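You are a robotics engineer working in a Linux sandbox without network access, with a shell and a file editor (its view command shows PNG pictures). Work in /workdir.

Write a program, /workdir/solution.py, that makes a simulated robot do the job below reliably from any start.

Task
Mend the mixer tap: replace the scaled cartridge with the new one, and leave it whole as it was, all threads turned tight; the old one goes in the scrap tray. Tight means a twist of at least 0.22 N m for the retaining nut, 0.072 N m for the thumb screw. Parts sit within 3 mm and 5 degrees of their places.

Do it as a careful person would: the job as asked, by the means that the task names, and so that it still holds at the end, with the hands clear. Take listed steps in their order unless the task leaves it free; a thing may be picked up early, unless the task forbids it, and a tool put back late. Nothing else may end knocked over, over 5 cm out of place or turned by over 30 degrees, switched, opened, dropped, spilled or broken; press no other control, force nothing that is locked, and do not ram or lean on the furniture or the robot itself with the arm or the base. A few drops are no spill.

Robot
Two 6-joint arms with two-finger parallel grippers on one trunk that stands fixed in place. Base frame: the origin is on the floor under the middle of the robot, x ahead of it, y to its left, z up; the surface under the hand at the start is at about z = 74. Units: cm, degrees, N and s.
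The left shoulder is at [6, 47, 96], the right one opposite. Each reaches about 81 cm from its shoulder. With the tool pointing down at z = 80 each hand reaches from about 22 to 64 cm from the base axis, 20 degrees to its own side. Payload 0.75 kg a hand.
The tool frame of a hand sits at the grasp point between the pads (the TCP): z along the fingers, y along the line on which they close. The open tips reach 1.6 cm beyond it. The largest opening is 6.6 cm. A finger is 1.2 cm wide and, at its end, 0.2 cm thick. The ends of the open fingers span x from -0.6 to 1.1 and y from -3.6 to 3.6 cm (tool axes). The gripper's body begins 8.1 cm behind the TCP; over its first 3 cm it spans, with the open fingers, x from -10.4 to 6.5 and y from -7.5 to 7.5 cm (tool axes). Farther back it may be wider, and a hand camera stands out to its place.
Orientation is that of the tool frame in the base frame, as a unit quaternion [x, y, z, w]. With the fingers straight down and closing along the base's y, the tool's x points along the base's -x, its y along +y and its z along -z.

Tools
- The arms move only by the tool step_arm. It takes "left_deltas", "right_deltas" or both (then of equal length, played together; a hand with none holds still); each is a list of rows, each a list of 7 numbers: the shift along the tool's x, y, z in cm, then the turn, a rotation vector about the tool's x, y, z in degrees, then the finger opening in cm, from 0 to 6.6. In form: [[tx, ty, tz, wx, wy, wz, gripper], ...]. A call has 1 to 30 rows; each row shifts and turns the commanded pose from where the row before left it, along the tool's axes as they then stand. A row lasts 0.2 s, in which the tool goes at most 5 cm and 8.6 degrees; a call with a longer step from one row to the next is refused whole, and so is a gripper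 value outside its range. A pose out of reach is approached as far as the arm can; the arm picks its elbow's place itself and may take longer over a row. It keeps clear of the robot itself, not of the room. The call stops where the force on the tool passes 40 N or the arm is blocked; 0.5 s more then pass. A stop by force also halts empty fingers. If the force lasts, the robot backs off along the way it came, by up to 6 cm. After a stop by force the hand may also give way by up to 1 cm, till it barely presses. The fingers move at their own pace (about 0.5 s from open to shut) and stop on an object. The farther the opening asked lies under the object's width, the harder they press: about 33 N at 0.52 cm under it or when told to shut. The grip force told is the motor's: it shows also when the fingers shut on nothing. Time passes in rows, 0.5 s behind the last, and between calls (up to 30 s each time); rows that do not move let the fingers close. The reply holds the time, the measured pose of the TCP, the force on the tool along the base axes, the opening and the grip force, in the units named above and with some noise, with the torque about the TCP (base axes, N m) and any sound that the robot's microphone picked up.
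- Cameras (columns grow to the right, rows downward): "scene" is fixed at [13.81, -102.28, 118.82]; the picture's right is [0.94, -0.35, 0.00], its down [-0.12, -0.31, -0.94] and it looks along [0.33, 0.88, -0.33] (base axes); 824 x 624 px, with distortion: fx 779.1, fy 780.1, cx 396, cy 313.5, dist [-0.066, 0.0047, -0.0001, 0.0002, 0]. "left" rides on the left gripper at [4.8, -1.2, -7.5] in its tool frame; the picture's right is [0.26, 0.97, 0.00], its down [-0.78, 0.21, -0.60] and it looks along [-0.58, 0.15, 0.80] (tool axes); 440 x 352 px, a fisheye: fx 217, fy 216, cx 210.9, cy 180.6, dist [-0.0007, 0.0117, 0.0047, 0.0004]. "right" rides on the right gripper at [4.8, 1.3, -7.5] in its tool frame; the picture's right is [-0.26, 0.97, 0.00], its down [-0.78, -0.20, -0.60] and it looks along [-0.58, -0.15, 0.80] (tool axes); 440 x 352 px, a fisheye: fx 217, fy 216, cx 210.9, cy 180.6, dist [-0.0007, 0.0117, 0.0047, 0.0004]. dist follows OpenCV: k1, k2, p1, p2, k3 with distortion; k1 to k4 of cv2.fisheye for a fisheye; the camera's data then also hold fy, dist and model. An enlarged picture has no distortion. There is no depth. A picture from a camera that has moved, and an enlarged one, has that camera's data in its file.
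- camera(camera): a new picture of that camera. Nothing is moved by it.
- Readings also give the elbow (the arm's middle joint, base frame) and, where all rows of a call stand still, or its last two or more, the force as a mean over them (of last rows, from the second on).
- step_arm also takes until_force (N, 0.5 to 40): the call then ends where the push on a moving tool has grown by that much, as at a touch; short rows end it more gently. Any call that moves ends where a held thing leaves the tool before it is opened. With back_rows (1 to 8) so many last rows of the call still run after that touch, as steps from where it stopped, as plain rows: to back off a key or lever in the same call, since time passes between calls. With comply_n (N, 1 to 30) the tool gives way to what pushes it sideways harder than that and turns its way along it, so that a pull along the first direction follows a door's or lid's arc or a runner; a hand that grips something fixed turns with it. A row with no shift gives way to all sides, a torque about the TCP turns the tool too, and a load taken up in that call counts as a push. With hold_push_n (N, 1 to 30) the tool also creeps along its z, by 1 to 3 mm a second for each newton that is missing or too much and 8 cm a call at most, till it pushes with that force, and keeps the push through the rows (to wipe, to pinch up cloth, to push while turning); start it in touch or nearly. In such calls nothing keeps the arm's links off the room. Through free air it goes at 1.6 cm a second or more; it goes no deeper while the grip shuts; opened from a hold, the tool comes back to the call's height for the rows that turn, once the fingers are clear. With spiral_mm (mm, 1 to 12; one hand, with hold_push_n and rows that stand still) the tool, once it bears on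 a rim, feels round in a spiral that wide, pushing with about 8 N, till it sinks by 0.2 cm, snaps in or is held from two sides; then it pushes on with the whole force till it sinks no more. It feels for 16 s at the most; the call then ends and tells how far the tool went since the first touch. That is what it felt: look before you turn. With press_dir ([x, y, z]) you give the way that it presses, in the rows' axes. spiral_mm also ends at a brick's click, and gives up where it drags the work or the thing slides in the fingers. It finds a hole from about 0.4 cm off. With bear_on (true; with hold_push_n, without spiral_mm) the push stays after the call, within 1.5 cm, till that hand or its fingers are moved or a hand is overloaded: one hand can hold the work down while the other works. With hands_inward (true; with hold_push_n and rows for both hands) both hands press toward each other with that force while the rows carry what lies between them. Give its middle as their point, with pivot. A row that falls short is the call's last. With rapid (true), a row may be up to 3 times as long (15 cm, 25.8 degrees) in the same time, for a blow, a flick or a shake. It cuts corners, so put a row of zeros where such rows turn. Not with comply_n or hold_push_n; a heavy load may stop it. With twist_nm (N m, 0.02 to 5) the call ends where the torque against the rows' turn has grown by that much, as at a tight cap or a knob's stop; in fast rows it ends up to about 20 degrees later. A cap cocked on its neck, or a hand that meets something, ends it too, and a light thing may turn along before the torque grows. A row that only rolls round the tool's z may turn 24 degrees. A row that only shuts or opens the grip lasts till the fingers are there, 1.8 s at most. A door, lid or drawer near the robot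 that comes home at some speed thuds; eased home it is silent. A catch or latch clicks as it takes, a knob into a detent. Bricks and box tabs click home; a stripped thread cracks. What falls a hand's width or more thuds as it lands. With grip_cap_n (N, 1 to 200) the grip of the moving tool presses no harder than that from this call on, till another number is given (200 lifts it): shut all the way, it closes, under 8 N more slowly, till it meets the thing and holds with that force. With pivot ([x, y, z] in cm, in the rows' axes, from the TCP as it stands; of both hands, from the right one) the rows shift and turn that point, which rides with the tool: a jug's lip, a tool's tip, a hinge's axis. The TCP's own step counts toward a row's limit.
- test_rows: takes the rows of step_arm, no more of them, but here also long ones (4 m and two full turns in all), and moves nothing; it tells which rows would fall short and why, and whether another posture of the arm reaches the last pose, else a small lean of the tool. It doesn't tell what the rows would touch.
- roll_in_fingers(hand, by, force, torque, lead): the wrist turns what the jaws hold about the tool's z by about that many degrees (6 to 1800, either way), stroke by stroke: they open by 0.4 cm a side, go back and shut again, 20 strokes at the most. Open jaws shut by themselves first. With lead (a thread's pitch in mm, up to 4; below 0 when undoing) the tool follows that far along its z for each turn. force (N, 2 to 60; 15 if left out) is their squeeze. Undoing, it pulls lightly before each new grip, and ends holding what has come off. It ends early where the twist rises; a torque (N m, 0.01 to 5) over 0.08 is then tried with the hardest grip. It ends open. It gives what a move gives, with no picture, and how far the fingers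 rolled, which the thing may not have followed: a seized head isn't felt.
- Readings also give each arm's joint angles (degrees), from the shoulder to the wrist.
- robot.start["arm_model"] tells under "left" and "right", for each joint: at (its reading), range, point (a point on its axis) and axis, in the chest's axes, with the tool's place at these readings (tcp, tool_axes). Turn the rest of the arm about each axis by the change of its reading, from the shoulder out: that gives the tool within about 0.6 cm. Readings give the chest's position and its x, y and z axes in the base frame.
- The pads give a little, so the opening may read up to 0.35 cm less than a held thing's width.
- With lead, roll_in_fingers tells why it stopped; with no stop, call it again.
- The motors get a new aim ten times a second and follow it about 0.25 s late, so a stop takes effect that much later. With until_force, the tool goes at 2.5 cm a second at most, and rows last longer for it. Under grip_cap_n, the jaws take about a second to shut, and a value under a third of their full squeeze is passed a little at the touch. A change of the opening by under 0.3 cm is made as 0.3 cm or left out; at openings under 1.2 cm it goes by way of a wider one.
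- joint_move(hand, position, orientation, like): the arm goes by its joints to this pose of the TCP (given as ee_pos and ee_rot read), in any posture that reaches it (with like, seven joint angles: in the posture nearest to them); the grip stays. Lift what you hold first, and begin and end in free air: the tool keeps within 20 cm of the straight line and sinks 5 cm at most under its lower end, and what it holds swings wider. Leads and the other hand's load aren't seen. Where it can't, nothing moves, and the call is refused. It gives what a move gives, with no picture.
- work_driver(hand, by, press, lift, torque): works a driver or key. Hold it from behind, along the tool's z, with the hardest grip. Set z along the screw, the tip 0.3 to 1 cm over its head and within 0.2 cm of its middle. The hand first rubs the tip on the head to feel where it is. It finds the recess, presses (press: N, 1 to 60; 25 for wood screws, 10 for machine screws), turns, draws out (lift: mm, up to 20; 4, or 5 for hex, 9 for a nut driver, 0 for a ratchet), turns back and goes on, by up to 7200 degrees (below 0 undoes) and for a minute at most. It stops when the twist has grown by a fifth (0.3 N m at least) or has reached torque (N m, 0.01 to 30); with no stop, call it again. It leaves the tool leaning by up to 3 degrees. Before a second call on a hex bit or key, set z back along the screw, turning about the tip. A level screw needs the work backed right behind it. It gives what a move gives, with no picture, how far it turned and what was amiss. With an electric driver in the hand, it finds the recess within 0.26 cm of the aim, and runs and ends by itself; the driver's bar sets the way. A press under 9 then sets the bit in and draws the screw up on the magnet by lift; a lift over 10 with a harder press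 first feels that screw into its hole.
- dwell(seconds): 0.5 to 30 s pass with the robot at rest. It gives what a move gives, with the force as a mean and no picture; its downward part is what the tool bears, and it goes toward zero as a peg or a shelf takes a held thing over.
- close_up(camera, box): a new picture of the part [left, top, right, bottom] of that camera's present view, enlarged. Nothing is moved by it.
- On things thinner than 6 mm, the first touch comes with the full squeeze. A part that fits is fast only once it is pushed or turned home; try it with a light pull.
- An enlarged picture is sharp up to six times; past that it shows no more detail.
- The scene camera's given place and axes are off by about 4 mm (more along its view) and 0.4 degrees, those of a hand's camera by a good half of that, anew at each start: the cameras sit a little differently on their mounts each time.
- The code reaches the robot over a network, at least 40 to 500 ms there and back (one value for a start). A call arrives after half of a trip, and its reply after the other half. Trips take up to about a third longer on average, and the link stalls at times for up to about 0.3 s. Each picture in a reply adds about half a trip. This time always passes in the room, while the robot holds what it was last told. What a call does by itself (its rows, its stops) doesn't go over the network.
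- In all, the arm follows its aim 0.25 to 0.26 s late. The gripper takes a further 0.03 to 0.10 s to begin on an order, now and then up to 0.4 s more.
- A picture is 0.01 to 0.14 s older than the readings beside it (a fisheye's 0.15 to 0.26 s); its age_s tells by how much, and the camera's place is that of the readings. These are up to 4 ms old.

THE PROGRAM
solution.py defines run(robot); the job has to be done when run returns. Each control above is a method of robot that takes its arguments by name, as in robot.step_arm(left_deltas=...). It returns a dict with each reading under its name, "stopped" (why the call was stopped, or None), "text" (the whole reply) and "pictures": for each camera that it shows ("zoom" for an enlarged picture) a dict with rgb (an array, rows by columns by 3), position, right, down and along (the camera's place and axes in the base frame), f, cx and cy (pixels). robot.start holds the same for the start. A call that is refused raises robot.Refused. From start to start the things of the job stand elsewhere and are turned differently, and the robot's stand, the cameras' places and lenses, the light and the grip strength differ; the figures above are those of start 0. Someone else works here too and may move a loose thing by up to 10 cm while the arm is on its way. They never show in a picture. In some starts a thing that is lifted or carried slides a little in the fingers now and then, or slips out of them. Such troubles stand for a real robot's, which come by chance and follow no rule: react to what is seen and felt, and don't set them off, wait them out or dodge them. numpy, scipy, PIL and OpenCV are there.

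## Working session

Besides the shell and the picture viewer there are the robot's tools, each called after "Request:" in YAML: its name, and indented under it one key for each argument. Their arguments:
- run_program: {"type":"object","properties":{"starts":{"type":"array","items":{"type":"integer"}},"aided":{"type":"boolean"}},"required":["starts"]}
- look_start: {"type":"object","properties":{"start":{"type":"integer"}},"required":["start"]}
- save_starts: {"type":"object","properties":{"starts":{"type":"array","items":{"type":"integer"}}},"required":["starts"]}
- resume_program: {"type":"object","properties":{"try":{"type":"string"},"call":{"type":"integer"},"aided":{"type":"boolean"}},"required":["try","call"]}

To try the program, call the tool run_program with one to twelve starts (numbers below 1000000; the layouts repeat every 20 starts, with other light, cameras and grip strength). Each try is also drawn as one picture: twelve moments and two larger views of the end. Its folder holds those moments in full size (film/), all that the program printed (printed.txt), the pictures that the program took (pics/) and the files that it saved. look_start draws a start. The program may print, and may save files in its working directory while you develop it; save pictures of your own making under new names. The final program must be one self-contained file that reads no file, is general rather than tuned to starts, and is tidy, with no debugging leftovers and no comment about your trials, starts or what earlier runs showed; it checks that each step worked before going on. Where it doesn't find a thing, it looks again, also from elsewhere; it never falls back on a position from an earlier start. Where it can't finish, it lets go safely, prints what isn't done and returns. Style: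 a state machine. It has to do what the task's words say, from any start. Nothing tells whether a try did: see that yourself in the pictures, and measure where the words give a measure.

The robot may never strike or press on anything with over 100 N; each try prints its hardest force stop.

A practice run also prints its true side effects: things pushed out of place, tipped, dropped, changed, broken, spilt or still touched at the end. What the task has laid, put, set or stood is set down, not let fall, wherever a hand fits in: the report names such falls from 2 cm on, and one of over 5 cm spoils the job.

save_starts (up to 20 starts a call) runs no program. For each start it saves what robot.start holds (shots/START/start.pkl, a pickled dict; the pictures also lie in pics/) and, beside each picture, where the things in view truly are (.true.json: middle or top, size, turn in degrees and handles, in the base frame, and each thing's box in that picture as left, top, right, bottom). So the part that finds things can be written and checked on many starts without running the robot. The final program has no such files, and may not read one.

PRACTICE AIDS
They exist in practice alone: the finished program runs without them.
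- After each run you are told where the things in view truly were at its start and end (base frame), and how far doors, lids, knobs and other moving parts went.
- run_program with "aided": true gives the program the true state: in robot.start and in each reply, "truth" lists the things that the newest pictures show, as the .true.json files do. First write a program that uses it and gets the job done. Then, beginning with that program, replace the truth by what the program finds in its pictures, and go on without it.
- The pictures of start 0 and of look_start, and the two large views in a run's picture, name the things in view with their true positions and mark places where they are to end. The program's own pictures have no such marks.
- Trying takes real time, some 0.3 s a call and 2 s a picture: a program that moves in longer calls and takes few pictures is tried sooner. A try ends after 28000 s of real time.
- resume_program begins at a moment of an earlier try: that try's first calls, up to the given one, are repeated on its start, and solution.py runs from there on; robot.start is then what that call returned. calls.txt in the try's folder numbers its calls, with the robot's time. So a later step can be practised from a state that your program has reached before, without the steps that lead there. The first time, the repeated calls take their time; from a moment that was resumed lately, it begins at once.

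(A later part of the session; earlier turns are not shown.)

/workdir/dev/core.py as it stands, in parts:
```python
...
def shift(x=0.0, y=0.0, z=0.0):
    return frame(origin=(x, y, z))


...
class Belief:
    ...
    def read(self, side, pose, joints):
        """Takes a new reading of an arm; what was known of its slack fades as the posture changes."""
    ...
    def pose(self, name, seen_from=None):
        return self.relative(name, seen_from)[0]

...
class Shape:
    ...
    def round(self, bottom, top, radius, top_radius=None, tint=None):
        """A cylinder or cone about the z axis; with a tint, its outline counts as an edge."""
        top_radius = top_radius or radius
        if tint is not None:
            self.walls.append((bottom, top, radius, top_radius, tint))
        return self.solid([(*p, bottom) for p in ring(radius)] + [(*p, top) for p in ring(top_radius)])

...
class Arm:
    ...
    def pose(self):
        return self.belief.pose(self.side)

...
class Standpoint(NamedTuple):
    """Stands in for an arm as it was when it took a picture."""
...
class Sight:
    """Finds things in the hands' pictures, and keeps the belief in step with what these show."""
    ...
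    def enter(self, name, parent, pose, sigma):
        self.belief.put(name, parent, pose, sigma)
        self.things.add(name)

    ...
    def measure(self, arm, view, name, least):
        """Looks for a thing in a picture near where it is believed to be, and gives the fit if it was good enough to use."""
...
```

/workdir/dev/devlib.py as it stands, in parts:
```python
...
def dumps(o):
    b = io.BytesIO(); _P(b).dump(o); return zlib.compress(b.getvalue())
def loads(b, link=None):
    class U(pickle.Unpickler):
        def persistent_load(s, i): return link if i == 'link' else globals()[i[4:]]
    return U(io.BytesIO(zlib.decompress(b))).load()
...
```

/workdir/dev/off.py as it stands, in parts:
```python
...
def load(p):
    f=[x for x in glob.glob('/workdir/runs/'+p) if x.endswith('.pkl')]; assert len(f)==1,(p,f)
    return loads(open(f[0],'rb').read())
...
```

Request:
run_program:
  starts: [212,192,214,213,200,201,202,203,204,205]

```text
start 212: the program ran to its end; ended at 785 s after 388 calls; force stops 0; side effects: none; picture: runs/042_start212/film.png
truly, at the start (base frame, cm): mixer body middle [34.5, -15.4, 80.7], turned -158.0 degrees; new cartridge middle [47.6, -51.1, 77.7], turned -75.0 degrees; mixer lever middle [34.0, -14.1, 90.7], turned -158.0 degrees; dome shroud middle [35.3, -17.2, 87.8], turned -158.0 degrees; screw cover middle [35.3, -17.2, 92.2], turned -158.0 degrees; scrap top [37.7, 20.2, 74.4], turned -71.0 degrees; brown parts tray middle [37.8, -45.5, 74.8], turned -75.0 degrees; scrap tray middle [37.7, 20.2, 75.5], turned -71.0 degrees; tap leaflet middle [67.3, -11.7, 87.3], turned -94.0 degrees
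truly, at the end (base frame, cm): mixer body middle [34.5, -15.4, 80.7], turned -158.0 degrees; new cartridge middle [47.8, -51.1, 77.7], turned -75.0 degrees; mixer lever middle [34.8, -49.4, 75.9], turned -178.0 degrees; retaining nut middle [29.9, -39.6, 75.2], turned 112.0 degrees; dome shroud middle [43.2, -42.4, 75.7], turned -180.0 degrees; thumb screw middle [44.0, -35.1, 75.6], turned 74.0 degrees; screw cover middle [36.2, -39.5, 75.1], turned 179.0 degrees; scaled cartridge middle [37.5, 19.3, 76.1], turned 52.0 degrees; scrap top [37.7, 20.2, 74.4], turned -71.0 degrees; brown parts tray middle [38.0, -45.5, 74.8], turned -75.0 degrees; scrap tray middle [37.7, 20.2, 75.5], turned -71.0 degrees
hand_over: the old left the fingers
end 388 []

start 192: the program ran to its end; ended at 1682 s after 546 calls; force stops 0; side effects: none; picture: runs/042_start192/film.png
truly, at the start (base frame, cm): mixer body middle [34.5, -15.4, 80.7], turned -158.0 degrees; new cartridge middle [47.7, -51.1, 77.7], turned -75.0 degrees; mixer lever middle [34.0, -14.1, 90.7], turned -158.0 degrees; dome shroud middle [35.3, -17.2, 87.8], turned -158.0 degrees; screw cover middle [35.3, -17.2, 92.2], turned -158.0 degrees; scrap top [37.7, 20.2, 74.4], turned -71.0 degrees; scrap tray middle [37.7, 20.2, 75.5], turned -71.0 degrees; brown parts tray middle [37.8, -45.5, 74.8], turned -75.0 degrees
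truly, at the end (base frame, cm): mixer body middle [34.5, -15.4, 80.7], turned -158.0 degrees; new cartridge middle [47.8, -51.0, 77.7], turned -75.0 degrees; mixer lever middle [34.9, -49.2, 75.9], turned -179.0 degrees; retaining nut middle [28.7, -40.0, 75.2], turned 111.0 degrees; dome shroud middle [43.4, -42.5, 75.7], turned -180.0 degrees; thumb screw middle [44.0, -35.0, 75.6], turned 79.0 degrees; screw cover middle [36.3, -39.5, 75.1], turned 179.0 degrees; scaled cartridge middle [35.5, -18.7, 89.3], turned -167.0 degrees; scrap top [37.7, 20.2, 74.4], turned -71.0 degrees; brown parts tray middle [37.9, -45.4, 74.8], turned -75.0 degrees; scrap tray middle [37.7, 20.2, 75.5], turned -71.0 degrees
hand_over: the old left the fingers
retrieve: the old was not found
retrieve: the old was not found
retrieve: the old was not found
retrieve: the old was not found
Not done: the old cartridge is not in the scrap tray; not fitted: new, nut, dome, lever, screw, cover
end 546 []

start 214: the program ran to its end; ended at 2247 s after 906 calls; force stops 0; side effects: mx worn was dropped, not set down; picture: runs/042_start214/film.png
truly, at the start (base frame, cm): mixer body middle [33.5, 2.2, 80.7], turned -136.0 degrees; new cartridge middle [46.2, -38.5, 77.7], turned -101.0 degrees; mixer lever middle [32.5, 3.2, 90.7], turned -136.0 degrees; dome shroud middle [34.8, 0.8, 87.8], turned -136.0 degrees; screw cover middle [34.8, 0.8, 92.2], turned -136.0 degrees; scrap top [37.7, 30.1, 74.4], turned -106.0 degrees; scrap tray middle [37.7, 30.1, 75.5], turned -106.0 degrees; brown parts tray middle [39.8, -29.2, 74.8], turned -101.0 degrees
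truly, at the end (base frame, cm): mixer body middle [33.3, 2.2, 80.7], turned -134.0 degrees; new cartridge middle [46.3, -38.5, 77.7], turned -101.0 degrees; mixer lever middle [43.3, -26.2, 75.9], turned 180.0 degrees; retaining nut middle [34.4, -26.4, 75.2], turned 117.0 degrees; dome shroud middle [34.4, -34.2, 75.7], turned 180.0 degrees; thumb screw middle [49.9, -22.3, 75.6], turned 83.0 degrees; screw cover middle [36.6, -22.3, 75.1], turned 179.0 degrees; scaled cartridge middle [21.5, -3.1, 75.8], turned -164.0 degrees; scrap top [37.7, 30.1, 74.4], turned -106.0 degrees; scrap tray middle [37.7, 30.1, 75.5], turned -106.0 degrees; brown parts tray middle [39.9, -29.1, 74.8], turned -101.0 degrees; insect screen middle [30.5, -44.5, 61.1], turned -90.0 degrees; front grille middle [47.0, -44.5, 63.6], turned -90.0 degrees
hand_over: the old left the fingers
retrieve: the old was not found
retrieve: the old was not found
take_over: the old on its side does not let the fingers round it
take_over: the old on its side does not let the fingers round it
take_over: the old on its side does not let the fingers round it
take_over: the old on its side does not let the fingers round it
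take_over: the old on its side does not let the fingers round it
take_over: the old on its side does not let the fingers round it
take_over: the old on its side does not let the fingers round it
take_over: the old on its side does not let the fingers round it
take_over: the old on its side does not let the fingers round it
take_over: the old on its side does not let the fingers round it
take_over: the old on its side does not let the fingers round it
take_over: the old on its side does not let the fingers round it
take_over: the old on its side does not let the fingers round it
Not done: the old cartridge is not in the scrap tray; not fitted: new, nut, dome, lever, screw, cover
end 906 []

start 213: the program ran to its end; ended at 1661 s after 641 calls; force stops 0; side effects: mx worn on the floor; mx worn was dropped, not set down; picture: runs/042_start213/film.png
truly, at the start (base frame, cm): mixer body middle [37.5, 0.1, 80.7], turned -161.0 degrees; new cartridge middle [54.6, -45.4, 77.7], turned -79.0 degrees; mixer lever middle [37.1, 1.4, 90.7], turned -161.0 degrees; dome shroud middle [38.2, -1.8, 87.8], turned -161.0 degrees; screw cover middle [38.2, -1.8, 92.2], turned -161.0 degrees; scrap top [39.7, 27.8, 74.4], turned -111.0 degrees; scrap tray middle [39.7, 27.8, 75.5], turned -111.0 degrees
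truly, at the end (base frame, cm): mixer body middle [37.6, 0.1, 80.7], turned -161.0 degrees; new cartridge middle [54.7, -45.3, 77.7], turned -79.0 degrees; mixer lever middle [43.0, -41.1, 75.9], turned 164.0 degrees; retaining nut middle [37.8, -32.9, 75.2], turned 92.0 degrees; dome shroud middle [51.4, -39.3, 75.7], turned 179.0 degrees; thumb screw middle [51.9, -29.1, 75.6], turned 58.0 degrees; screw cover middle [44.0, -33.4, 75.1], turned 179.0 degrees; scrap top [39.7, 27.8, 74.4], turned -111.0 degrees; scrap tray middle [39.7, 27.8, 75.5], turned -111.0 degrees; brown parts tray middle [45.3, -39.1, 74.8], turned -79.0 degrees
put_aside: the lever is not where it was
take_over: the old is not where it was
scrap: the old left the fingers
retrieve: the old was not found
retrieve: the old was not found
retrieve: the old was not found
retrieve: the old was not found
Not done: the old cartridge is not in the scrap tray; not fitted: new, nut, dome, lever, screw, cover
end 641 []

start 200: the program ran to its end; ended at 828 s after 377 calls; force stops 0; side effects: none; picture: runs/042_start200/film.png
truly, at the start (base frame, cm): mixer body middle [39.0, -11.0, 80.7], turned -146.0 degrees; new cartridge middle [55.5, -55.8, 77.7], turned -88.0 degrees; mixer lever middle [38.2, -9.8, 90.7], turned -146.0 degrees; dome shroud middle [40.0, -12.6, 87.8], turned -146.0 degrees; screw cover middle [40.0, -12.6, 92.2], turned -146.0 degrees; scrap top [42.9, 16.4, 74.4], turned -79.0 degrees; scrap tray middle [42.9, 16.4, 75.5], turned -79.0 degrees
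truly, at the end (base frame, cm): mixer body middle [39.0, -11.0, 80.7], turned -147.0 degrees; new cartridge middle [55.7, -55.8, 77.7], turned -88.0 degrees; mixer lever middle [48.8, -44.6, 75.9], turned -179.0 degrees; retaining nut middle [41.1, -48.2, 75.2], turned 123.0 degrees; dome shroud middle [44.2, -54.2, 75.7], turned -180.0 degrees; thumb screw middle [55.6, -39.4, 75.6], turned 83.0 degrees; screw cover middle [42.5, -42.0, 75.1], turned -179.0 degrees; scaled cartridge middle [43.3, 15.0, 77.7], turned 141.0 degrees; scrap top [42.9, 16.4, 74.4], turned -79.0 degrees; brown parts tray middle [47.4, -48.1, 74.8], turned -88.0 degrees; scrap tray middle [42.9, 16.4, 75.5], turned -79.0 degrees
hand_over: the old left the fingers
end 377 []

start 201: the program ran to its end; ended at 1931 s after 1021 calls; force stops 0; side effects: mx worn was dropped, not set down; picture: runs/042_start201/film.png
truly, at the start (base frame, cm): mixer body middle [40.0, -13.9, 80.7], turned -102.0 degrees; new cartridge middle [49.6, -63.2, 77.7], turned -85.0 degrees; mixer lever middle [38.6, -13.6, 90.7], turned -102.0 degrees; dome shroud middle [41.9, -14.3, 87.8], turned -102.0 degrees; screw cover middle [41.9, -14.3, 92.2], turned -102.0 degrees; scrap top [35.3, 8.7, 74.4], turned -87.0 degrees; scrap tray middle [35.3, 8.7, 75.5], turned -87.0 degrees; tap leaflet middle [67.6, -28.2, 87.3], turned -92.0 degrees; brown parts tray middle [41.0, -55.9, 74.8], turned -85.0 degrees
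truly, at the end (base frame, cm): mixer body middle [40.0, -13.9, 80.7], turned -102.0 degrees; new cartridge middle [49.7, -63.2, 77.7], turned -86.0 degrees; mixer lever middle [37.4, -58.9, 75.9], turned 176.0 degrees; retaining nut middle [46.6, -50.9, 75.2], turned 166.0 degrees; dome shroud middle [45.6, -57.1, 75.7], turned 177.0 degrees; thumb screw middle [48.9, -46.7, 75.6], turned 131.0 degrees; screw cover middle [40.3, -49.9, 75.1], turned 176.0 degrees; scaled cartridge middle [24.5, -8.4, 75.8], turned 106.0 degrees; scrap top [35.3, 8.8, 74.4], turned -87.0 degrees; brown parts tray middle [41.1, -55.9, 74.8], turned -86.0 degrees; scrap tray middle [35.3, 8.8, 75.5], turned -87.0 degrees; tap leaflet middle [67.6, -28.2, 87.3], turned -92.0 degrees
hand_over: the old left the fingers
take_over: the old on its side does not let the fingers round it
take_over: the old on its side does not let the fingers round it
take_over: the old on its side does not let the fingers round it
take_over: the old on its side does not let the fingers round it
take_over: the old on its side does not let the fingers round it
take_over: the old on its side does not let the fingers round it
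take_over: the old on its side does not let the fingers round it
take_over: the old on its side does not let the fingers round it
take_over: the old on its side does not let the fingers round it
take_over: the old on its side does not let the fingers round it
take_over: the old on its side does not let the fingers round it
take_over: the old on its side does not let the fingers round it
take_over: the old on its side does not let the fingers round it
take_over: the old on its side does not let the fingers round it
take_over: the old on its side does not let the fingers round it
take_over: the old on its side does not let the fingers round it
take_over: the old on its side does not let the fingers round it
take_over: the old on its side does not let the fingers round it
Not done: the old cartridge is not in the scrap tray; not fitted: new, nut, dome, lever, screw, cover
end 1021 []

start 202: the program ran to its end; ended at 1814 s after 559 calls; force stops 0; side effects: mx worn on the floor; mx worn was dropped, not set down; picture: runs/042_start202/film.png
truly, at the start (base frame, cm): mixer body middle [37.7, 0.2, 80.7], turned -95.0 degrees; new cartridge middle [48.0, -47.1, 77.7], turned -105.0 degrees; mixer lever middle [36.3, 0.3, 90.7], turned -95.0 degrees; dome shroud middle [39.6, 0.0, 87.8], turned -95.0 degrees; screw cover middle [39.6, 0.0, 92.2], turned -95.0 degrees; scrap top [39.2, 26.3, 74.4], turned -111.0 degrees; scrap tray middle [39.2, 26.3, 75.5], turned -111.0 degrees; brown parts tray middle [42.3, -37.4, 74.8], turned -105.0 degrees
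truly, at the end (base frame, cm): mixer body middle [37.7, 0.2, 80.7], turned -95.0 degrees; new cartridge middle [48.1, -47.1, 77.7], turned -105.0 degrees; mixer lever middle [45.7, -34.7, 75.9], turned 179.0 degrees; retaining nut middle [36.5, -35.8, 75.2], turned 162.0 degrees; dome shroud middle [36.5, -42.0, 75.7], turned -179.0 degrees; thumb screw middle [52.9, -31.3, 75.6], turned 137.0 degrees; screw cover middle [39.6, -30.3, 75.1], turned -179.0 degrees; scrap top [39.2, 26.3, 74.4], turned -111.0 degrees; scrap tray middle [39.2, 26.3, 75.5], turned -111.0 degrees; brown parts tray middle [42.5, -37.3, 74.8], turned -105.0 degrees
hand_over: the old left the fingers
retrieve: the old was not found
retrieve: the old was not found
retrieve: the old was not found
retrieve: the old was not found
Not done: the old cartridge is not in the scrap tray; not fitted: new, nut, dome, lever, screw, cover
end 559 []

start 203: the program ran to its end; ended at 708 s after 346 calls; force stops 0; side effects: none; picture: runs/042_start203/film.png
truly, at the start (base frame, cm): mixer body middle [41.6, -12.6, 80.7], turned -159.0 degrees; new cartridge middle [53.4, -53.6, 77.7], turned -87.0 degrees; mixer lever middle [41.1, -11.3, 90.7], turned -159.0 degrees; dome shroud middle [42.3, -14.4, 87.8], turned -159.0 degrees; screw cover middle [42.3, -14.4, 92.2], turned -159.0 degrees; scrap top [45.0, 18.3, 74.4], turned -62.0 degrees; scrap tray middle [45.0, 18.3, 75.5], turned -62.0 degrees
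truly, at the end (base frame, cm): mixer body middle [41.6, -12.6, 80.7], turned -159.0 degrees; new cartridge middle [53.4, -53.6, 77.7], turned -87.0 degrees; mixer lever middle [40.6, -49.1, 75.9], turned 180.0 degrees; retaining nut middle [37.2, -38.6, 75.2], turned 110.0 degrees; dome shroud middle [49.5, -45.7, 75.7], turned 180.0 degrees; thumb screw middle [53.0, -37.1, 75.6], turned 76.0 degrees; screw cover middle [44.4, -39.9, 75.1], turned 178.0 degrees; scaled cartridge middle [46.5, 17.4, 76.1], turned -126.0 degrees; scrap top [45.0, 18.2, 74.4], turned -62.0 degrees; brown parts tray middle [45.0, -46.1, 74.8], turned -87.0 degrees; scrap tray middle [45.0, 18.2, 75.5], turned -62.0 degrees
hand_over: the old left the fingers
end 346 []

start 204: the program ran to its end; ended at 543 s after 303 calls; force stops 0; side effects: none; picture: runs/042_start204/film.png
truly, at the start (base frame, cm): mixer body middle [37.9, -12.7, 80.7], turned -132.0 degrees; new cartridge middle [44.9, -57.7, 77.7], turned -94.0 degrees; mixer lever middle [36.9, -11.8, 90.7], turned -132.0 degrees; dome shroud middle [39.4, -14.0, 87.8], turned -132.0 degrees; screw cover middle [39.4, -14.0, 92.2], turned -132.0 degrees; scrap top [35.8, 18.0, 74.4], turned -105.0 degrees; scrap tray middle [35.8, 18.0, 75.5], turned -105.0 degrees; brown parts tray middle [37.5, -49.1, 74.8], turned -94.0 degrees
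truly, at the end (base frame, cm): mixer body middle [37.9, -12.8, 80.7], turned -132.0 degrees; new cartridge middle [45.1, -57.7, 77.7], turned -94.0 degrees; mixer lever middle [33.1, -45.5, 75.9], turned 179.0 degrees; retaining nut middle [35.7, -56.3, 75.2], turned 132.0 degrees; dome shroud middle [42.3, -49.2, 75.7], turned 179.0 degrees; thumb screw middle [46.9, -41.3, 75.6], turned 95.0 degrees; screw cover middle [37.9, -42.8, 75.1], turned 177.0 degrees; scaled cartridge middle [35.5, 16.0, 76.1], turned -143.0 degrees; scrap top [35.8, 18.0, 74.4], turned -105.0 degrees; brown parts tray middle [37.7, -49.1, 74.8], turned -94.0 degrees; scrap tray middle [35.8, 18.0, 75.5], turned -105.0 degrees
hand_over: the old left the fingers
end 303 []

start 205: the program ran to its end; ended at 2963 s after 762 calls; force stops 0; side effects: none; picture: runs/042_start205/film.png
truly, at the start (base frame, cm): mixer body middle [42.7, -7.4, 80.7], turned -175.0 degrees; new cartridge middle [44.7, -59.0, 77.7], turned -100.0 degrees; mixer lever middle [42.5, -6.0, 90.7], turned -175.0 degrees; dome shroud middle [42.9, -9.4, 87.8], turned -175.0 degrees; screw cover middle [42.9, -9.4, 92.2], turned -175.0 degrees; scrap top [36.2, 16.2, 74.4], turned -87.0 degrees; scrap tray middle [36.2, 16.2, 75.5], turned -87.0 degrees; tap leaflet middle [66.3, -18.2, 87.3], turned -94.0 degrees
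truly, at the end (base frame, cm): mixer body middle [42.7, -7.4, 80.7], turned -175.0 degrees; new cartridge middle [44.7, -59.1, 77.7], turned -101.0 degrees; mixer lever middle [42.9, -46.9, 75.9], turned -179.0 degrees; retaining nut middle [42.6, -9.5, 88.4], turned 25.0 degrees; dome shroud middle [34.5, -55.2, 75.7], turned -180.0 degrees; thumb screw middle [48.3, -43.0, 75.6], turned 62.0 degrees; screw cover middle [36.7, -43.0, 75.1], turned -179.0 degrees; scaled cartridge middle [42.9, -9.4, 87.7], turned -174.0 degrees; scrap top [36.2, 16.2, 74.4], turned -87.0 degrees; scrap tray middle [36.2, 16.2, 75.5], turned -87.0 degrees; tap leaflet middle [67.4, -16.1, 87.3], turned -91.0 degrees
put_aside: the nut left the fingers
retrieve: the nut was not found
retrieve: the nut was not found
retrieve: the nut was not found
retrieve: the nut was not found
retrieve: the nut was not found
dev time limit
end 762 ['old']
```

```bash
cd /workdir/runs; grep -n -B12 -A40 "left the fingers" 042_start205/log.txt | cut -c1-200 | head -90
```

```text
220-[220 352s]   roll 323.82 -> p[ 42.78 -10.53  89.89] F[ 3.8  5.6 -1.5] Tz 0.03 q6 161.4 w 6.16 0.1  
221-[221 352s]    fit tap OK n 113 share 0.99 0.99 sur 2.7 [ 0.02  0.    0.17 -0.23 -0.19 -0.66]
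222-[221 352s]    fit nut OK n 73 share 0.84 sur 2.6 [-0.02 -0.02 -0.11 -0.06 -0.15 -0.  ]
223-[224 356s]   settle 1.6 -> True [-0.   -0.02 -0.07  0.38 -0.18  0.53] elbow 65
224-[225 357s]   close_on right nut -> p[ 42.82 -10.42  88.78] F[ 6.3  8.3 -0.3] Tz 0.01 q6 161.8 w 4.56 32.8  
225-[226 361s]   roll -323.79 -> p[ 42.8  -10.42  88.84] F[ 1.2  1.6 -0.1] Tz -0.01 q6 -161.4 w 4.56 32.7  
226-[230 365s]   creep 0.5 6 -> True p[ 42.79 -10.45  89.38] F[ 7.2  6.7 -2.6] Tz -0.06 q6 -161.8 w 4.56 32.6  
227-[232 367s]    fit nut OK n 96 share 0.77 0.76 sur 1.2 [-0.04 -0.01 -0.06 -0.27 -0.37  0.01]
228-[232 367s]   lift right nut 2.1 -> [0.09 0.01 1.79] [-0. -0. -1.]
229-[232 367s] == STATE resume ['old'] 138 MB 02:18:05
230-[232 367s] == STATE put_aside ['old'] 138 MB 02:18:05
231-[233 370s]   ** right p[ 42.41 -12.76  94.56] F[-4.6 -3.7 -2.4] Tz -0.01 q6 -146.9 w 0.0 26.0 stopped in row 4 (right hand): the held thing left the tool; the commanded pose is now the measured on
232:[233 370s] !! SETBACK the nut left the fingers | truth {}
233-[233 370s] == STATE recover ['old'] 138 MB 02:18:08
234-[239 376s]   creep 0.6 10 -> True p[ 42.4  -12.76  95.38] F[8.7 8.5 0.7] Tz -0.02 q6 -146.9 w 1.6 0.0  
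235-[241 380s] == STATE resume ['old'] 138 MB 02:18:15
236-[241 380s] == STATE retrieve ['old'] 138 MB 02:18:15
237-[242 381s] find_seated nut tap 12.5
238-[244 386s]    fit tap OK n 184 share 0.18 0.92 sur 1.0 [-0.07 -0.09  0.06 -0.01  0.03  2.41]
239-[245 386s]    fit nut FAIL n 89 share 0.89 sur 6.5 [ -0.     0.07   1.25 -10.64  13.6   -0.01]
240-[245 386s]    fit nut OK n 89 share 0.89 sur 5.9 [ -0.01   0.07   0.56 -10.59  13.6   -0.01]
241-[245 386s]    fit nut OK n 89 share 0.89 sur 5.7 [ -0.     0.07  -0.14 -10.5   13.52   0.  ]
242-[248 391s]    fit nut on edge FAIL n 113 share 0.26 0.21 sur 1.7 [-0.63 -0.51  0.08 -5.67 -2.63  0.32]
243-[248 391s]    fit nut on edge FAIL n 150 share 0.49 0.45 sur 1.6 [-0.05 -0.63 -0.07 -7.2  -0.21 -1.36]
244-[248 391s]    fit nut on edge FAIL n 153 share 0.41 0.42 sur 1.5 [ 0.19 -0.47 -0.02 -6.12  0.8   3.82]
245-[248 391s]    fit nut on edge OK n 114 share 0.53 0.53 sur 1.4 [ 0.02  0.52 -0.01  6.52  0.1  -1.74]
246-[248 391s]    fit nut FAIL n 45 share 0.27 0.31 sur 4.3 [ 1.86 -1.83  0.34  8.92  3.06  0.  ]
247-[251 401s]    fit nut on its head FAIL n 37 share 0.43 0.43 sur 2.3 [-0.79  1.02 -0.23 -2.17 -3.97 -0.  ]
248-[251 401s]    fit nut on its head FAIL n 200 share 0.06 0.06 sur 1.3 [ 0.32 -0.61  0.18  2.08  2.05  0.  ]
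249-[251 401s]    fit nut on its head FAIL n 193 share 0.05 0.05 sur 0.3 [ 0.17 -0.05 -0.    0.48 -0.57 -0.  ]
250-[251 401s]    fit nut on its head FAIL n 123 share 0.30 0.24 sur 5.8 [ 1.05 -2.7   0.87 11.49 -9.78  0.  ]
251-[251 401s]    fit nut on edge OK n 114 share 0.53 0.53 sur 0.4 [ 0.01  0.06  0.    0.78  0.03 -1.73]
252-[251 401s]    fit nut on edge OK n 151 share 0.65 0.65 sur 0.4 [ 0.   -0.14 -0.   -0.78  0.02 -1.69]
253-[251 401s]    fit nut on edge OK n 115 share 0.52 0.52 sur 0.4 [-0.    0.06 -0.    0.77 -0.02 -1.79]
254-[251 401s]    fit nut on edge OK n 152 share 0.64 0.64 sur 0.5 [-0.   -0.15 -0.   -0.78 -0.01 -1.75]
255-[251 401s]    fit nut FAIL n 89 share 0.21 0.23 sur 3.1 [ 1.69  0.06  0.54  2.57  0.04 -0.  ]
256-[251 401s] identify nut
257-[256 422s]    fit nut on edge FAIL n 121 share 0.23 0.27 sur 5.0 [ -0.93  -2.68  -0.07 -16.08  -3.15   3.1 ]
258-[256 422s]    fit nut on edge FAIL n 151 share 0.16 0.15 sur 2.5 [ 1.12  0.64 -0.09 -1.54  4.54 -5.18]
259-[256 422s]    fit nut on edge FAIL n 107 share 0.22 0.22 sur 5.3 [ 0.06  2.61 -0.18 13.1   0.31  9.77]
260-[256 422s]    fit nut on edge FAIL n 162 share 0.18 0.17 sur 2.5 [-0.99 -0.94 -0.18  0.63 -4.04  3.71]
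261-[256 422s]    fit nut FAIL n 98 share 0.13 0.13 sur 0.7 [ 0.27  0.06  0.11 -3.03  0.77 -0.  ]
262-[256 422s]    fit nut FAIL n 98 share 0.12 0.12 sur 1.5 [-0.12 -0.85 -0.06  1.8   1.02  0.  ]
263-[256 422s]    fit nut FAIL n 98 share 0.14 0.10 sur 3.5 [-1.97  0.39  0.15  3.22 -5.35  0.  ]
264-[256 422s]    fit nut FAIL n 98 share 0.14 0.14 sur 1.0 [-0.24 -0.17  0.15  0.92 -4.79 -0.  ]
265-[256 422s]    fit nut FAIL n 98 share 0.15 0.15 sur 2.3 [-0.77  1.01  0.18 -3.93  0.33 -0.  ]
266-[256 422s]    fit nut FAIL n 98 share 0.15 0.15 sur 0.9 [-0.26 -0.44  0.03  1.09  1.12  0.  ]
267-[256 422s]    fit nut FAIL n 98 share 0.16 0.15 sur 1.1 [ 0.46  0.11  0.11 -1.78  3.5  -0.  ]
268-[256 422s]    fit nut FAIL n 98 share 0.18 0.20 sur 2.8 [ 0.82 -1.22 -0.57 -1.23  2.94  0.  ]
269-[258 435s]    fit nut on its head FAIL n 209 share 0.18 0.16 sur 3.1 [ 1.01 -0.54  0.59  5.12 11.66 -0.  ]
270-[258 435s]    fit nut on its head FAIL n 203 share 0.10 0.11 sur 2.6 [ 1.34 -0.19  0.22 -5.61  4.96  0.  ]
271-[258 435s]    fit nut on its head FAIL n 201 share 0.20 0.17 sur 2.6 [-0.88  0.58 -0.   -8.21 -8.51 -0.  ]
272-[258 435s]    fit nut on its head FAIL n 203 share 0.10 0.10 sur 3.3 [-0.97  1.51  0.47 -5.28  2.39 -0.01]
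```

```bash
cd /workdir/runs; grep -n -B16 -A3 "does not let" 042_start201/log.txt | cut -c1-200 | head -64;  grep -n -B12 -A1 "does not let" 042_start214/log.txt | cut -c1-200 | head -30; cat /workdir/dev/src/50_arm.py
```

```text
306-[292 507s]    fit old FAIL n 319 share 0.31 0.31 sur 2.7 [-0.08  0.42  0.89 -3.95 -6.74 -8.63]
307-[292 507s]    fit old FAIL n 294 share 0.34 0.30 sur 2.5 [  0.65   0.14  -0.16 -14.43  -4.26  -3.25]
308-[292 507s]    fit old FAIL n 324 share 0.27 0.29 sur 2.2 [ -0.31   0.45  -0.19 -11.36  -2.88   2.2 ]
309-[292 507s]    fit old FAIL n 312 share 0.22 0.19 sur 1.9 [-0.11 -0.58 -0.23 -6.25  9.07 -2.06]
310-[292 507s]    fit old FAIL n 311 share 0.28 0.28 sur 1.6 [-0.16 -0.6  -0.49 -4.23  1.7  -2.14]
311-[292 507s]    fit old FAIL n 326 share 0.25 0.24 sur 2.8 [ 0.86 -0.83 -0.04 -2.88 12.86 -3.8 ]
312-[292 507s]   identify old -> ('old on its side', array([25.37, -8.78, 73.98]), -74, 90) {}
313-[293 524s] == STATE resume [] 138 MB 02:22:40
314-[293 524s] == STATE take_over [] 138 MB 02:22:41
315-[296 531s]    fit tap OK n 149 share 0.93 0.94 sur 3.2 [ 2.02  0.87  0.62  1.22 -0.59 -2.9 ]
316-[296 531s] approach left old on its side -70.85
317-[296 531s]   choose_grip left old on its side -70.85 -> [17.8 30.   0. ] wt 89 room 1.2
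318-[298 538s]    fit old on its side OK n 138 share 0.65 0.67 sur 0.9 [ 0.   -0.17  0.03  0.78 -0.25 -0.46]
319-[298 538s]   choose_grip left old on its side 17.79 -> [17.7 30.   0. ] wt 88 room 1.3
320-[300 540s]    fit old on its side OK n 138 share 0.64 0.64 sur 0.3 [ 0.01 -0.    0.    0.13  0.02 -0.08]
321-[305 545s]   settle 1.6 -> False [-0.05  0.44  3.19 -1.07  0.82  0.01] elbow 38
322:[305 545s] !! SETBACK the old on its side does not let the fingers round it | truth {}
323-[305 545s] == STATE recover [] 138 MB 02:23:07
324-[314 554s]   creep 0.6 10 -> True p[25.07 -6.75 80.25] F[  1.4 -10.2  -4.4] Tz -0.08 q6 101.8 w 5.5 0.1  
325-[315 556s] == STATE resume [] 138 MB 02:23:17
--
344-[324 586s]    fit old FAIL n 317 share 0.31 0.33 sur 2.3 [ 0.26  0.36  0.02 -6.12 10.42 -3.78]
345-[324 586s]    fit old FAIL n 307 share 0.22 0.23 sur 2.1 [-0.46 -0.41 -0.43  3.5   8.98 -1.69]
346-[324 586s]    fit old FAIL n 329 share 0.30 0.25 sur 2.5 [ -0.11   0.63  -0.28  -4.93 -10.74  -5.19]
347-[324 586s]    fit old FAIL n 294 share 0.22 0.26 sur 2.1 [ 0.79 -0.11  0.05 -9.73 -3.43 -0.99]
348-[324 586s]    fit old FAIL n 330 share 0.31 0.25 sur 2.1 [ -0.29   0.32  -0.02 -10.76  -3.39   2.56]
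349-[324 586s]    fit old FAIL n 309 share 0.22 0.17 sur 2.0 [ 0.39 -0.56 -0.27 -8.37  4.48  0.75]
350-[324 586s]   identify old -> ('old on its side', array([25.23, -7.35, 73.81]), -72, 90) {}
351-[325 602s] == STATE resume [] 138 MB 02:24:51
352-[325 602s] == STATE take_over [] 138 MB 02:24:51
353-[328 609s]    fit tap OK n 148 share 0.94 sur 1.9 [-0.06  0.08  0.06 -0.12  0.27 -0.02]
354-[328 609s] approach left old on its side -70.52
355-[328 609s]   choose_grip left old on its side -70.52 -> [17.4 30.   0. ] wt 88 room 1.3
356-[330 616s]    fit old on its side OK n 135 share 0.59 0.59 sur 1.5 [-0.02 -0.07 -0.06 -2.34 -0.12 -0.55]
357-[330 616s]   choose_grip left old on its side 17.37 -> [17.4 30.   0. ] wt 88 room 1.4
358-[332 618s]    fit old on its side FAIL n 135 share 0.53 0.54 sur 0.9 [-0.   -0.03  0.01 -0.52 -0.06  0.11]
359-[340 625s]   settle 1.6 -> False [ 0.23 -0.2   2.84  1.34  0.33 -0.37] elbow 40
360:[340 625s] !! SETBACK the old on its side does not let the fingers round it | truth {}
361-[340 625s] == STATE recover [] 138 MB 02:25:23
362-[349 634s]   creep 0.6 10 -> True p[25.22 -7.02 80.05] F[  3.1 -16.5  -3.9] Tz 0.07 q6 101.9 w 5.5 0.1  
363-[350 637s] == STATE resume [] 138 MB 02:25:34
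--
382-[359 668s]    fit old FAIL n 319 share 0.29 0.28 sur 2.5 [ 0.44  0.27  0.44 -6.94  6.9  -6.35]
383-[359 668s]    fit old FAIL n 307 share 0.21 0.21 sur 2.2 [-0.41 -0.64 -0.2   4.97  8.82 -2.98]
384-[359 668s]    fit old FAIL n 330 share 0.30 0.27 sur 2.4 [-0.1   0.96  0.14 -5.27 -8.91 -0.51]
385-[359 668s]    fit old FAIL n 327 share 0.19 0.20 sur 3.7 [ 0.81 -0.04 -0.16 -0.66 17.62 -9.01]
386-[359 668s]    fit old FAIL n 267 share 0.23 0.21 sur 2.4 [ -0.41   0.42   0.06 -12.47  -0.07   3.5 ]
387-[359 668s]    fit old FAIL n 306 share 0.17 0.21 sur 1.6 [ 0.24 -0.63 -0.18 -1.72  5.49 -3.42]
388-[359 668s]   identify old -> ('old on its side', array([25.14, -7.41, 73.8 ]), -73, 90) {}
389-[360 682s] == STATE resume [] 138 MB 02:27:04
390-[360 682s] == STATE take_over [] 138 MB 02:27:05
391-[363 689s]    fit tap OK n 147 share 0.96 sur 0.8 [-0.02  0.01  0.02 -0.16  0.14 -0.01]
392-[363 689s] approach left old on its side -70.62
393-[363 689s]   choose_grip left old on its side -70.62 -> [17.3 30.   0. ] wt 88 room 1.1
394-[365 696s]    fit old on its side OK n 137 share 0.61 0.61 sur 0.7 [-0.17  0.03 -0.01  0.73  0.12 -0.18]
395-[365 696s]   choose_grip left old on its side 17.33 -> [17.3 30.   0. ] wt 88 room 1.2
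396-[367 697s]    fit old on its side FAIL n 137 share 0.55 0.57 sur 1.7 [ 0.07 -0.02  0.1   0.15  0.37 -0.02]
397-[374 704s]   settle 1.6 -> False [ 0.16  0.29  3.24 -0.74  0.92  0.03] elbow 38
398:[374 704s] !! SETBACK the old on its side does not let the fingers round it | truth {}
399-[374 704s] == STATE recover [] 138 MB 02:27:34
400-[382 712s]   creep 0.6 10 -> True p[25.1  -7.   80.45] F[  2.7 -16.9  -4.3] Tz 0.04 q6 101.3 w 5.5 0.0  
401-[383 715s] == STATE resume [] 138 MB 02:27:44
--
419-[392 744s]    fit old FAIL n 312 share 0.25 0.29 sur 2.0 [-0.74 -0.02 -0.56 -5.17  4.24  0.8 ]
622-[446 1116s]    fit old FAIL n 321 share 0.19 0.12 sur 1.1 [-0.44  0.37  0.03 -0.38  3.91 -0.17]
623-[446 1116s]    fit old FAIL n 316 share 0.14 0.14 sur 1.5 [ 0.72 -0.07 -0.04  5.92 -2.27 -0.2 ]
624-[446 1116s]   identify old -> ('old on its side', array([21.02, -2.97, 74.08]), 16, 91) {}
625-[447 1135s] == STATE resume [] 138 MB 02:39:36
626-[447 1135s] patience was 60
627-[447 1135s] == STATE take_over [] 138 MB 02:39:36
628-[450 1141s]    fit tap OK n 97 share 0.96 sur 2.0 [ 0.97  0.87  0.59  1.57  0.33 -0.17]
629-[450 1141s] approach left old on its side -73.27
630-[450 1141s]   choose_grip left old on its side -73.27 -> [-73.8   0.    0.7] wt -1 room 0.8
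631-[452 1143s]    fit old on its side OK n 149 share 0.74 0.73 sur 2.5 [-0.05 -0.11 -0.02  1.59 -0.33 -0.15]
632-[452 1143s]   choose_grip left old on its side -73.27 -> [-73.9   0.    0.7] wt -1 room 0.8
633-[457 1149s]   settle 1.6 -> False [-0.04  0.47  5.1   0.02 -0.   -0.  ] elbow 73
634:[457 1149s] !! SETBACK the old on its side does not let the fingers round it | truth {}
635-[457 1149s] == STATE recover [] 138 MB 02:39:51
--
678-[478 1212s]    fit old on its side FAIL n 152 share 0.49 0.49 sur 2.1 [-0.85 -0.31  0.48  5.61 -2.56 -1.04]
679-[478 1212s]    fit old FAIL n 309 share 0.15 0.16 sur 2.7 [ -0.89   0.72   0.07 -10.31   0.01  -3.64]
680-[478 1212s]    fit old FAIL n 311 share 0.12 0.12 sur 1.7 [ 0.09 -0.97  0.2   1.97 -2.64  0.55]
681-[478 1212s]   identify old -> ('old on its side', array([20.99, -2.05, 73.74]), 16, 93) {}
682-[479 1223s] == STATE resume [] 138 MB 02:41:25
683-[479 1223s] == STATE take_over [] 138 MB 02:41:25
684-[482 1229s]    fit tap OK n 98 share 0.97 sur 0.9 [ 0.03 -0.02  0.07 -0.13 -0.26 -0.07]
685-[482 1229s] approach left old on its side -73.0
686-[482 1229s]   choose_grip left old on its side -73.0 -> [-74.    0.    0.7] wt -1 room 0.6
687-[484 1231s]    fit old on its side OK n 150 share 0.66 0.68 sur 1.2 [-0.06  0.06 -0.01  0.26 -0.22 -0.04]
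688-[484 1231s]   choose_grip left old on its side -73.0 -> [-74.1   0.    0.7] wt -1 room 0.7
689-[490 1237s]   settle 1.6 -> False [ 0.26  0.24  4.77  0.15  0.59 -0.01] elbow 72
690:[490 1237s] !! SETBACK the old on its side does not let the fingers round it | truth {}
691-[490 1237s] == STATE recover [] 138 MB 02:41:38
--

# ---------------------------------------------------------------- the arms

class Arm:
    """One arm with its fingers and camera. Poses are true ones, as far as the belief knows them."""
    PLAY = np.array([0.09, 0.6, 0.24, 0.15, 0.12, 0.15])
    STIFFNESS = np.array([75, 463, 396, 17, 65, 18])    # of each joint, in N cm per degree
    OPEN = 6.6
    SWING = 162.0
    STEP = 0.2

    def __init__(self, robot, belief, side):
        self.robot, self.belief, self.side = robot, belief, side
        self.chain = Chain(robot.start, side)
        self.lens = View(robot.start["pictures"][side])
        self.mount = invert(self.read_pose(robot.start)) @ self.lens.pose
        belief.add_arm(side, self.chain, self.mount)
        self.eye = side + " eye"
        self.opening = self.OPEN
        self.lead = np.zeros(6)
        self.heard = ""
        self.take(robot.start)

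    def read_pose(self, reply):
        return frame(Rotation.from_quat(reply[self.side + "_ee_rot"]).as_matrix(), reply[self.side + "_ee_pos"])

    def take(self, reply):
        reading = self.read_pose(reply)
        self.joints = np.array(reply[self.side + "_joint angles"])[Chain.JOINTS]
        at, jacobian = self.chain.forward(self.joints)
        self.joints += np.linalg.solve(jacobian.T @ jacobian + 1e-3 * np.eye(6), jacobian.T @ to_twist(invert(at) @ reading))
        self.belief.read(self.side, reading, self.joints)
        self.width, self.squeeze = reply[self.side + "_width"], reply[self.side + "_grasp_force"]
        self.force, self.torque = np.array(reply[self.side + "_force"]), np.array(reply[self.side + "_ft_torque"])
        self.stopped = reply["stopped"]
        self.heard += "".join(line for line in reply["text"].splitlines() if line.startswith("heard"))

    @property
    def pose(self):
        return self.belief.pose(self.side)

    def in_model(self, pose):
        """A true pose of the tool, as the arm's model has it."""
        base = self.belief.local[self.side + " base"] @ shift(*-self.chain.shoulder)
        rest = invert(self.chain.forward(self.joints)[0]) @ self.belief.readings[self.side][0] @ self.belief.local[self.side]
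        return invert(base) @ pose @ invert(rest)

    def solve(self, pose, near):
        """The joint readings at which the tool truly has this pose."""
        offsets = self.belief.offsets[self.side + " joints"]
        return self.chain.inverse(self.in_model(pose), near + offsets) - offsets

    def lack(self, pose):
        """By how much the arm is too short for a pose."""
        return norm(apply(self.in_model(pose), self.chain.wrist) - self.chain.shoulder) - self.chain.reach

    def feasible(self, pose, tip=0.0):
        """The pose, leaning outward about the point `tip` cm ahead of the TCP as far as the arm's reach asks."""
        pivot, bearing = apply(pose, [0, 0, tip]), np.radians(self.bearing(pose))
        for _ in range(6):
            lean = np.degrees(max(0.0, self.lack(pose)) / (norm(self.chain.wrist) + tip))
            pose = shift(*pivot) @ turn(lean * np.sin(bearing), -lean * np.cos(bearing)) @ shift(*-pivot) @ pose
        return pose

    def send(self, rows, **options):
        rows = [[float(value) for value in row] + [float(self.opening)] for row in rows]
        self.take(self.robot.step_arm(**{self.side + "_deltas": rows}, **options))

    def drive(self, path, rest=0, **options):
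        """Goes through joint readings, a row each; every joint's aim leads by the play that its friction leaves."""
        before, lead, aims = self.joints, self.lead, [self.joints + self.lead]
        for last, joints in zip([before] + path, path):
            lead = np.clip(lead + (joints - last) * self.PLAY / 0.06, -self.PLAY, self.PLAY)
            aims.append(joints + lead)
        aimed = [self.chain.forward(aim)[0] for aim in aims + aims[-1:] * rest]
        rows = [to_twist(invert(a) @ b) for a, b in zip(aimed, aimed[1:])]
        for first in range(0, len(rows), 30):
            self.send(rows[first:first + 30], **options)
            if self.stopped:
                self.lead = np.zeros(6)
                return
        moved = (self.joints - before) * np.sign(lead) > 0.06
        self.lead = np.where(moved, lead, np.clip(aims[-1] - self.joints, -0.7 * self.PLAY, 0.7 * self.PLAY))

    def follow(self, poses, **options):
        path = [self.joints]
        for pose in poses:
            last = path[-1]
            joints = self.solve(self.feasible(pose), last)
            step = to_twist(invert(self.chain.forward(last)[0]) @ self.chain.forward(joints)[0])
            count = int(max(norm(step[:3]) / 3.8, norm(step[3:]) / 7.2)) + 1
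            path += [last + (joints - last) * (row + 1) / count for row in range(count)]
        self.drive(path[1:], **options)

    def bearing(self, pose):
        return np.degrees(np.arctan2(*(pose[:3, 3] - self.chain.shoulder)[1::-1]))

    def wrist_turn(self, pose):
        """How far the hand is turned, seen from above, from where its last joint is centred."""
        return wrap(heading(pose @ DOWN) - self.bearing(pose))

    def line(self, target, start=None, pace=3.0):
        """Poses along the straight way to a target, at most `pace` cm apart, that keep the last joint in its range."""
        start = self.pose if start is None else start
        spin = self.wrist_turn(target) - self.wrist_turn(start) + self.bearing(target) - self.bearing(start)
        lean, way = to_twist(invert(turn(z=spin) @ start) @ target)[3:], target[:3, 3] - start[:3, 3]
        count = int(np.ceil(max(norm(way) / pace, (abs(spin) + norm(lean)) / min(6.5, 8 * pace), 1e-3)))
        return [frame((turn(z=spin * part) @ start @ turn(*lean * part))[:3, :3], start[:3, 3] + way * part)
                for part in np.arange(1, count + 1) / count]

    def go(self, target, pace=3.0, **options):
        self.follow(self.line(target, pace=pace), **options)

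    def miss(self, target, tip=0.0):
        """How far the point `tip` cm ahead of the TCP is off its place, along the base axes, and the tool off its axes."""
        pose = self.pose
        return np.r_[apply(pose, [0, 0, tip]) - apply(target, [0, 0, tip]), to_twist(invert(target) @ pose)[3:]]

    def nudge(self, target, tip=0.0, spin=0.0):
        """A short move by the three big joints alone: the wrist's joints slip by too much at a time."""
        jacobian = self.pose[:3, :3] @ (carry(shift(z=tip)) @ self.chain.forward(self.joints)[1])[:3, :3]
        step = np.linalg.solve(jacobian.T @ jacobian + 2e-4 * np.eye(3), -jacobian.T @ self.miss(target, tip)[:3])
        self.drive([self.joints + np.r_[step, 0, 0, spin] * part for part in (0.5, 1)])

    def settle(self, target, tip=0.0, within=0.07):
        """Brings the point `tip` cm ahead of the TCP to its place, asking less as it goes on, and tells whether it did."""
        target, lag = self.feasible(target, tip), np.zeros(2)
        for attempt in range(20):
            miss, ease = self.miss(target, tip), min(1 + attempt / 8, 2.2)
            if norm(miss[3:]) > ease * (0.6 + 4 * within):
                self.go(target, pace=0.5)
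            elif norm(miss[:2]) > ease * within or abs(miss[2]) > ease * max(within, 0.14):
                self.nudge(target, tip)
            else:
                return True
            lag = 0.8 * lag + self.miss(target, tip)[:2]
            if self.stopped or self.force[2] > 13 or norm(lag) > 1.1:
                break
        return False

    def creep(self, rise, force, over=None, tip=0.0, spin=0.0):
        """Goes up (or down) in short steps until something holds against it with that force, and then eases off.

        With `over`, a pose, it keeps above that; with `spin`, it turns by so much a step while it is held back.
        It tells whether it got all the way.
        """
        sign, goal = np.sign(rise), self.pose[2, 3] + rise
        free, lag = 2.0, 0.0
        for _ in range(int(abs(rise) / self.STEP) + 12):
            before = self.pose
            if sign * (goal - before[2, 3]) < 0.05:
                return True
            length = min(self.STEP, abs(goal - before[2, 3]) + 0.04)
            base = before if over is None or lag > 0.15 else shift(z=before[2, 3] - over[2, 3]) @ over
            self.nudge(shift(z=sign * length) @ base, tip, spin * (lag > 0.3 and abs(self.joints[5] + spin) < self.SWING))
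            gain, against = sign * (self.pose[2, 3] - before[2, 3]), -sign * self.force[2]
            lag = max(0.0, lag + length - gain)
            if gain > 0.6 * length and against < 6:
                free, lag = max(against, 1.0), 0.0
            elif self.stopped or against > free + force:
                break
        if not self.stopped:
            self.send([np.r_[self.pose[2, :3] * -sign * min(lag, 0.5 + force / 12), 0, 0, 0]])
        return sign * (goal - self.pose[2, 3]) < 0.05

    def press(self, force):
        """Bears straight down on what the fingers touch with that force, by the give of each joint, and eases off."""
        pose, jacobian = self.chain.forward(self.joints)
        give = np.degrees(jacobian[:3].T @ pose[2, :3]) * -force / self.STIFFNESS
        self.drive([self.joints + give * part for part in (0.2, 0.4, 0.6, 0.75, 0.9, 1, 1, 1, 1, 0.6, 0.3, 0)])

    def roll(self, angle, step=24.0, **options):
        """Turns the last joint alone."""
        count = int(np.ceil(abs(angle) / step))
        for first in range(0, count, 30):
            self.send([[0, 0, 0, 0, 0, angle / count]] * min(30, count - first), **options)
            if self.stopped:
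                return

    def grip(self, opening, **options):
        self.opening = opening
        self.send([np.zeros(6)], **options)

    def picture(self, points=None):
        """The camera's whole view, or the enlarged part of it that holds the points (given in the camera's frame)."""
        if points is None:
            view = View(self.robot.camera(camera=self.side)["pictures"][self.side])
        else:
            view = View(self.robot.close_up(camera=self.side, box=self.lens.box_for(points))["pictures"]["zoom"])
        self.belief.read(self.side, view.pose @ invert(self.mount), self.joints)
        return view
```

```bash
cd /workdir/dev; ls ../runs/042_start205/state_24* ../runs/042_start205/24*.pkl; cat > /tmp/a.py <<'E'
exec(open('/workdir/dev/off.py').read())
import warnings; warnings.simplefilter('ignore')
class A: pass
def trial(d, name, seat, sig, hs):
    out=[]
    for h in hs:
        b=loads(dumps(d['belief'])); s=Sight(b); s.things=set(d['things'])-{name}
        arm=Standpoint(d['side'], d['side']+' eye', d['width'])
        s.enter(name,'tap',shift(z=seat+h),sig)
        f=s.measure(arm,d['view'],name,0.3)
        out.append((round(f.score,2),round(f.share,2), round(float(np.degrees(np.arccos(min(1,b.pose(name,'tap')[2,2]))))), round(float(b.pose(name,'tap')[2,3]-seat),2)) if f else (0,))
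    return max(out)
sigs=([0.12,0.12,0.4,3,3,8],[0.15,0.15,0.4,7,7,8])
d=load('042_start205/245.pkl'); print('pos',[trial(d,'nut',12.5,s,[0,.7,1.4]) for s in sigs])
import re
for k in (212,192,200,201,203,204,202,214):
    L=open(f'/workdir/runs/042_start{k}/log.txt').read().split('\n')
    i=next(i for i,l in enumerate(L) if 'approach right old' in l)
    n=[int(re.match(r'\[(\d+)',l).group(1)) for l in L[i:i+6] if 'fit old' in l]
    d=load(f'042_start{k}/{n[-1]:03d}.pkl'); print('neg nut',k,[trial(d,'nut',12.5,s,[0,.7,1.4]) for s in sigs])
    i=next(i for i,l in enumerate(L) if 'approach right screw' in l)
    n=[int(re.match(r'\[(\d+)',l).group(1)) for l in L[i:i+6] if 'fit screw' in l]
    d=load(f'042_start{k}/{n[0]:03d}.pkl'); print('neg cover',k,[trial(d,'cover',17.5,s,[0,.7]) for s in sigs])
E
timeout 200 python3 /tmp/a.py 2>&1 | grep -v Deprec
```

```text
../runs/042_start205/244.pkl
../runs/042_start205/245.pkl
../runs/042_start205/248.pkl
../runs/042_start205/state_241_resume.bin
../runs/042_start205/state_241_retrieve.bin
pos [(np.float64(0.75), np.float64(0.91), 17, 1.25), (np.float64(0.88), np.float64(0.92), 18, 1.24)]
neg nut 212 [(np.float64(0.55), np.float64(0.7), 11, -0.89), (np.float64(0.66), np.float64(0.7), 13, -0.84)]
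neg cover 212 [(np.float64(0.42), np.float64(0.48), 5, -0.13), (np.float64(0.47), np.float64(0.49), 11, -0.28)]
neg nut 192 [(np.float64(0.65), np.float64(0.75), 0, 0.12), (np.float64(0.66), np.float64(0.74), 0, 0.17)]
neg cover 192 [(np.float64(0.37), np.float64(0.41), 3, 0.13), (np.float64(0.55), np.float64(0.62), 9, 0.72)]
neg nut 200 [(np.float64(0.67), np.float64(0.76), 9, -1.06), (np.float64(0.65), np.float64(0.7), 12, -0.95)]
neg cover 200 [(np.float64(0.44), np.float64(0.47), 1, 0.5), (np.float64(0.5), np.float64(0.52), 8, -0.18)]
neg nut 201 [(np.float64(0.61), np.float64(0.7), 9, -1.05), (np.float64(0.65), np.float64(0.7), 11, -1.02)]
neg cover 201 [(np.float64(0.26), np.float64(0.43), 4, 0.76), (np.float64(0.44), np.float64(0.52), 16, 0.37)]
neg nut 203 [(np.float64(0.64), np.float64(0.73), 0, 0.1), (np.float64(0.67), np.float64(0.73), 0, 0.12)]
neg cover 203 [(np.float64(0.42), np.float64(0.48), 5, -0.01), (np.float64(0.46), np.float64(0.49), 6, -0.02)]
neg nut 204 [(np.float64(0.62), np.float64(0.73), 1, 0.03), (np.float64(0.64), np.float64(0.71), 1, 0.05)]
neg cover 204 [(np.float64(0.5), np.float64(0.54), 8, -0.25), (np.float64(0.55), np.float64(0.61), 17, 0.64)]
neg nut 202 [(np.float64(0.62), np.float64(0.71), 9, -1.04), (np.float64(0.6), np.float64(0.7), 13, -0.84)]
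neg cover 202 [(np.float64(0.45), np.float64(0.51), 5, 0.14), (np.float64(0.51), np.float64(0.6), 3, 0.46)]
neg nut 214 [(np.float64(0.65), np.float64(0.76), 0, 0.14), (np.float64(0.63), np.float64(0.69), 15, -1.06)]
neg cover 214 [(np.float64(0.56), np.float64(0.65), 4, 0.7), (np.float64(0.53), np.float64(0.57), 12, 0.26)]
```

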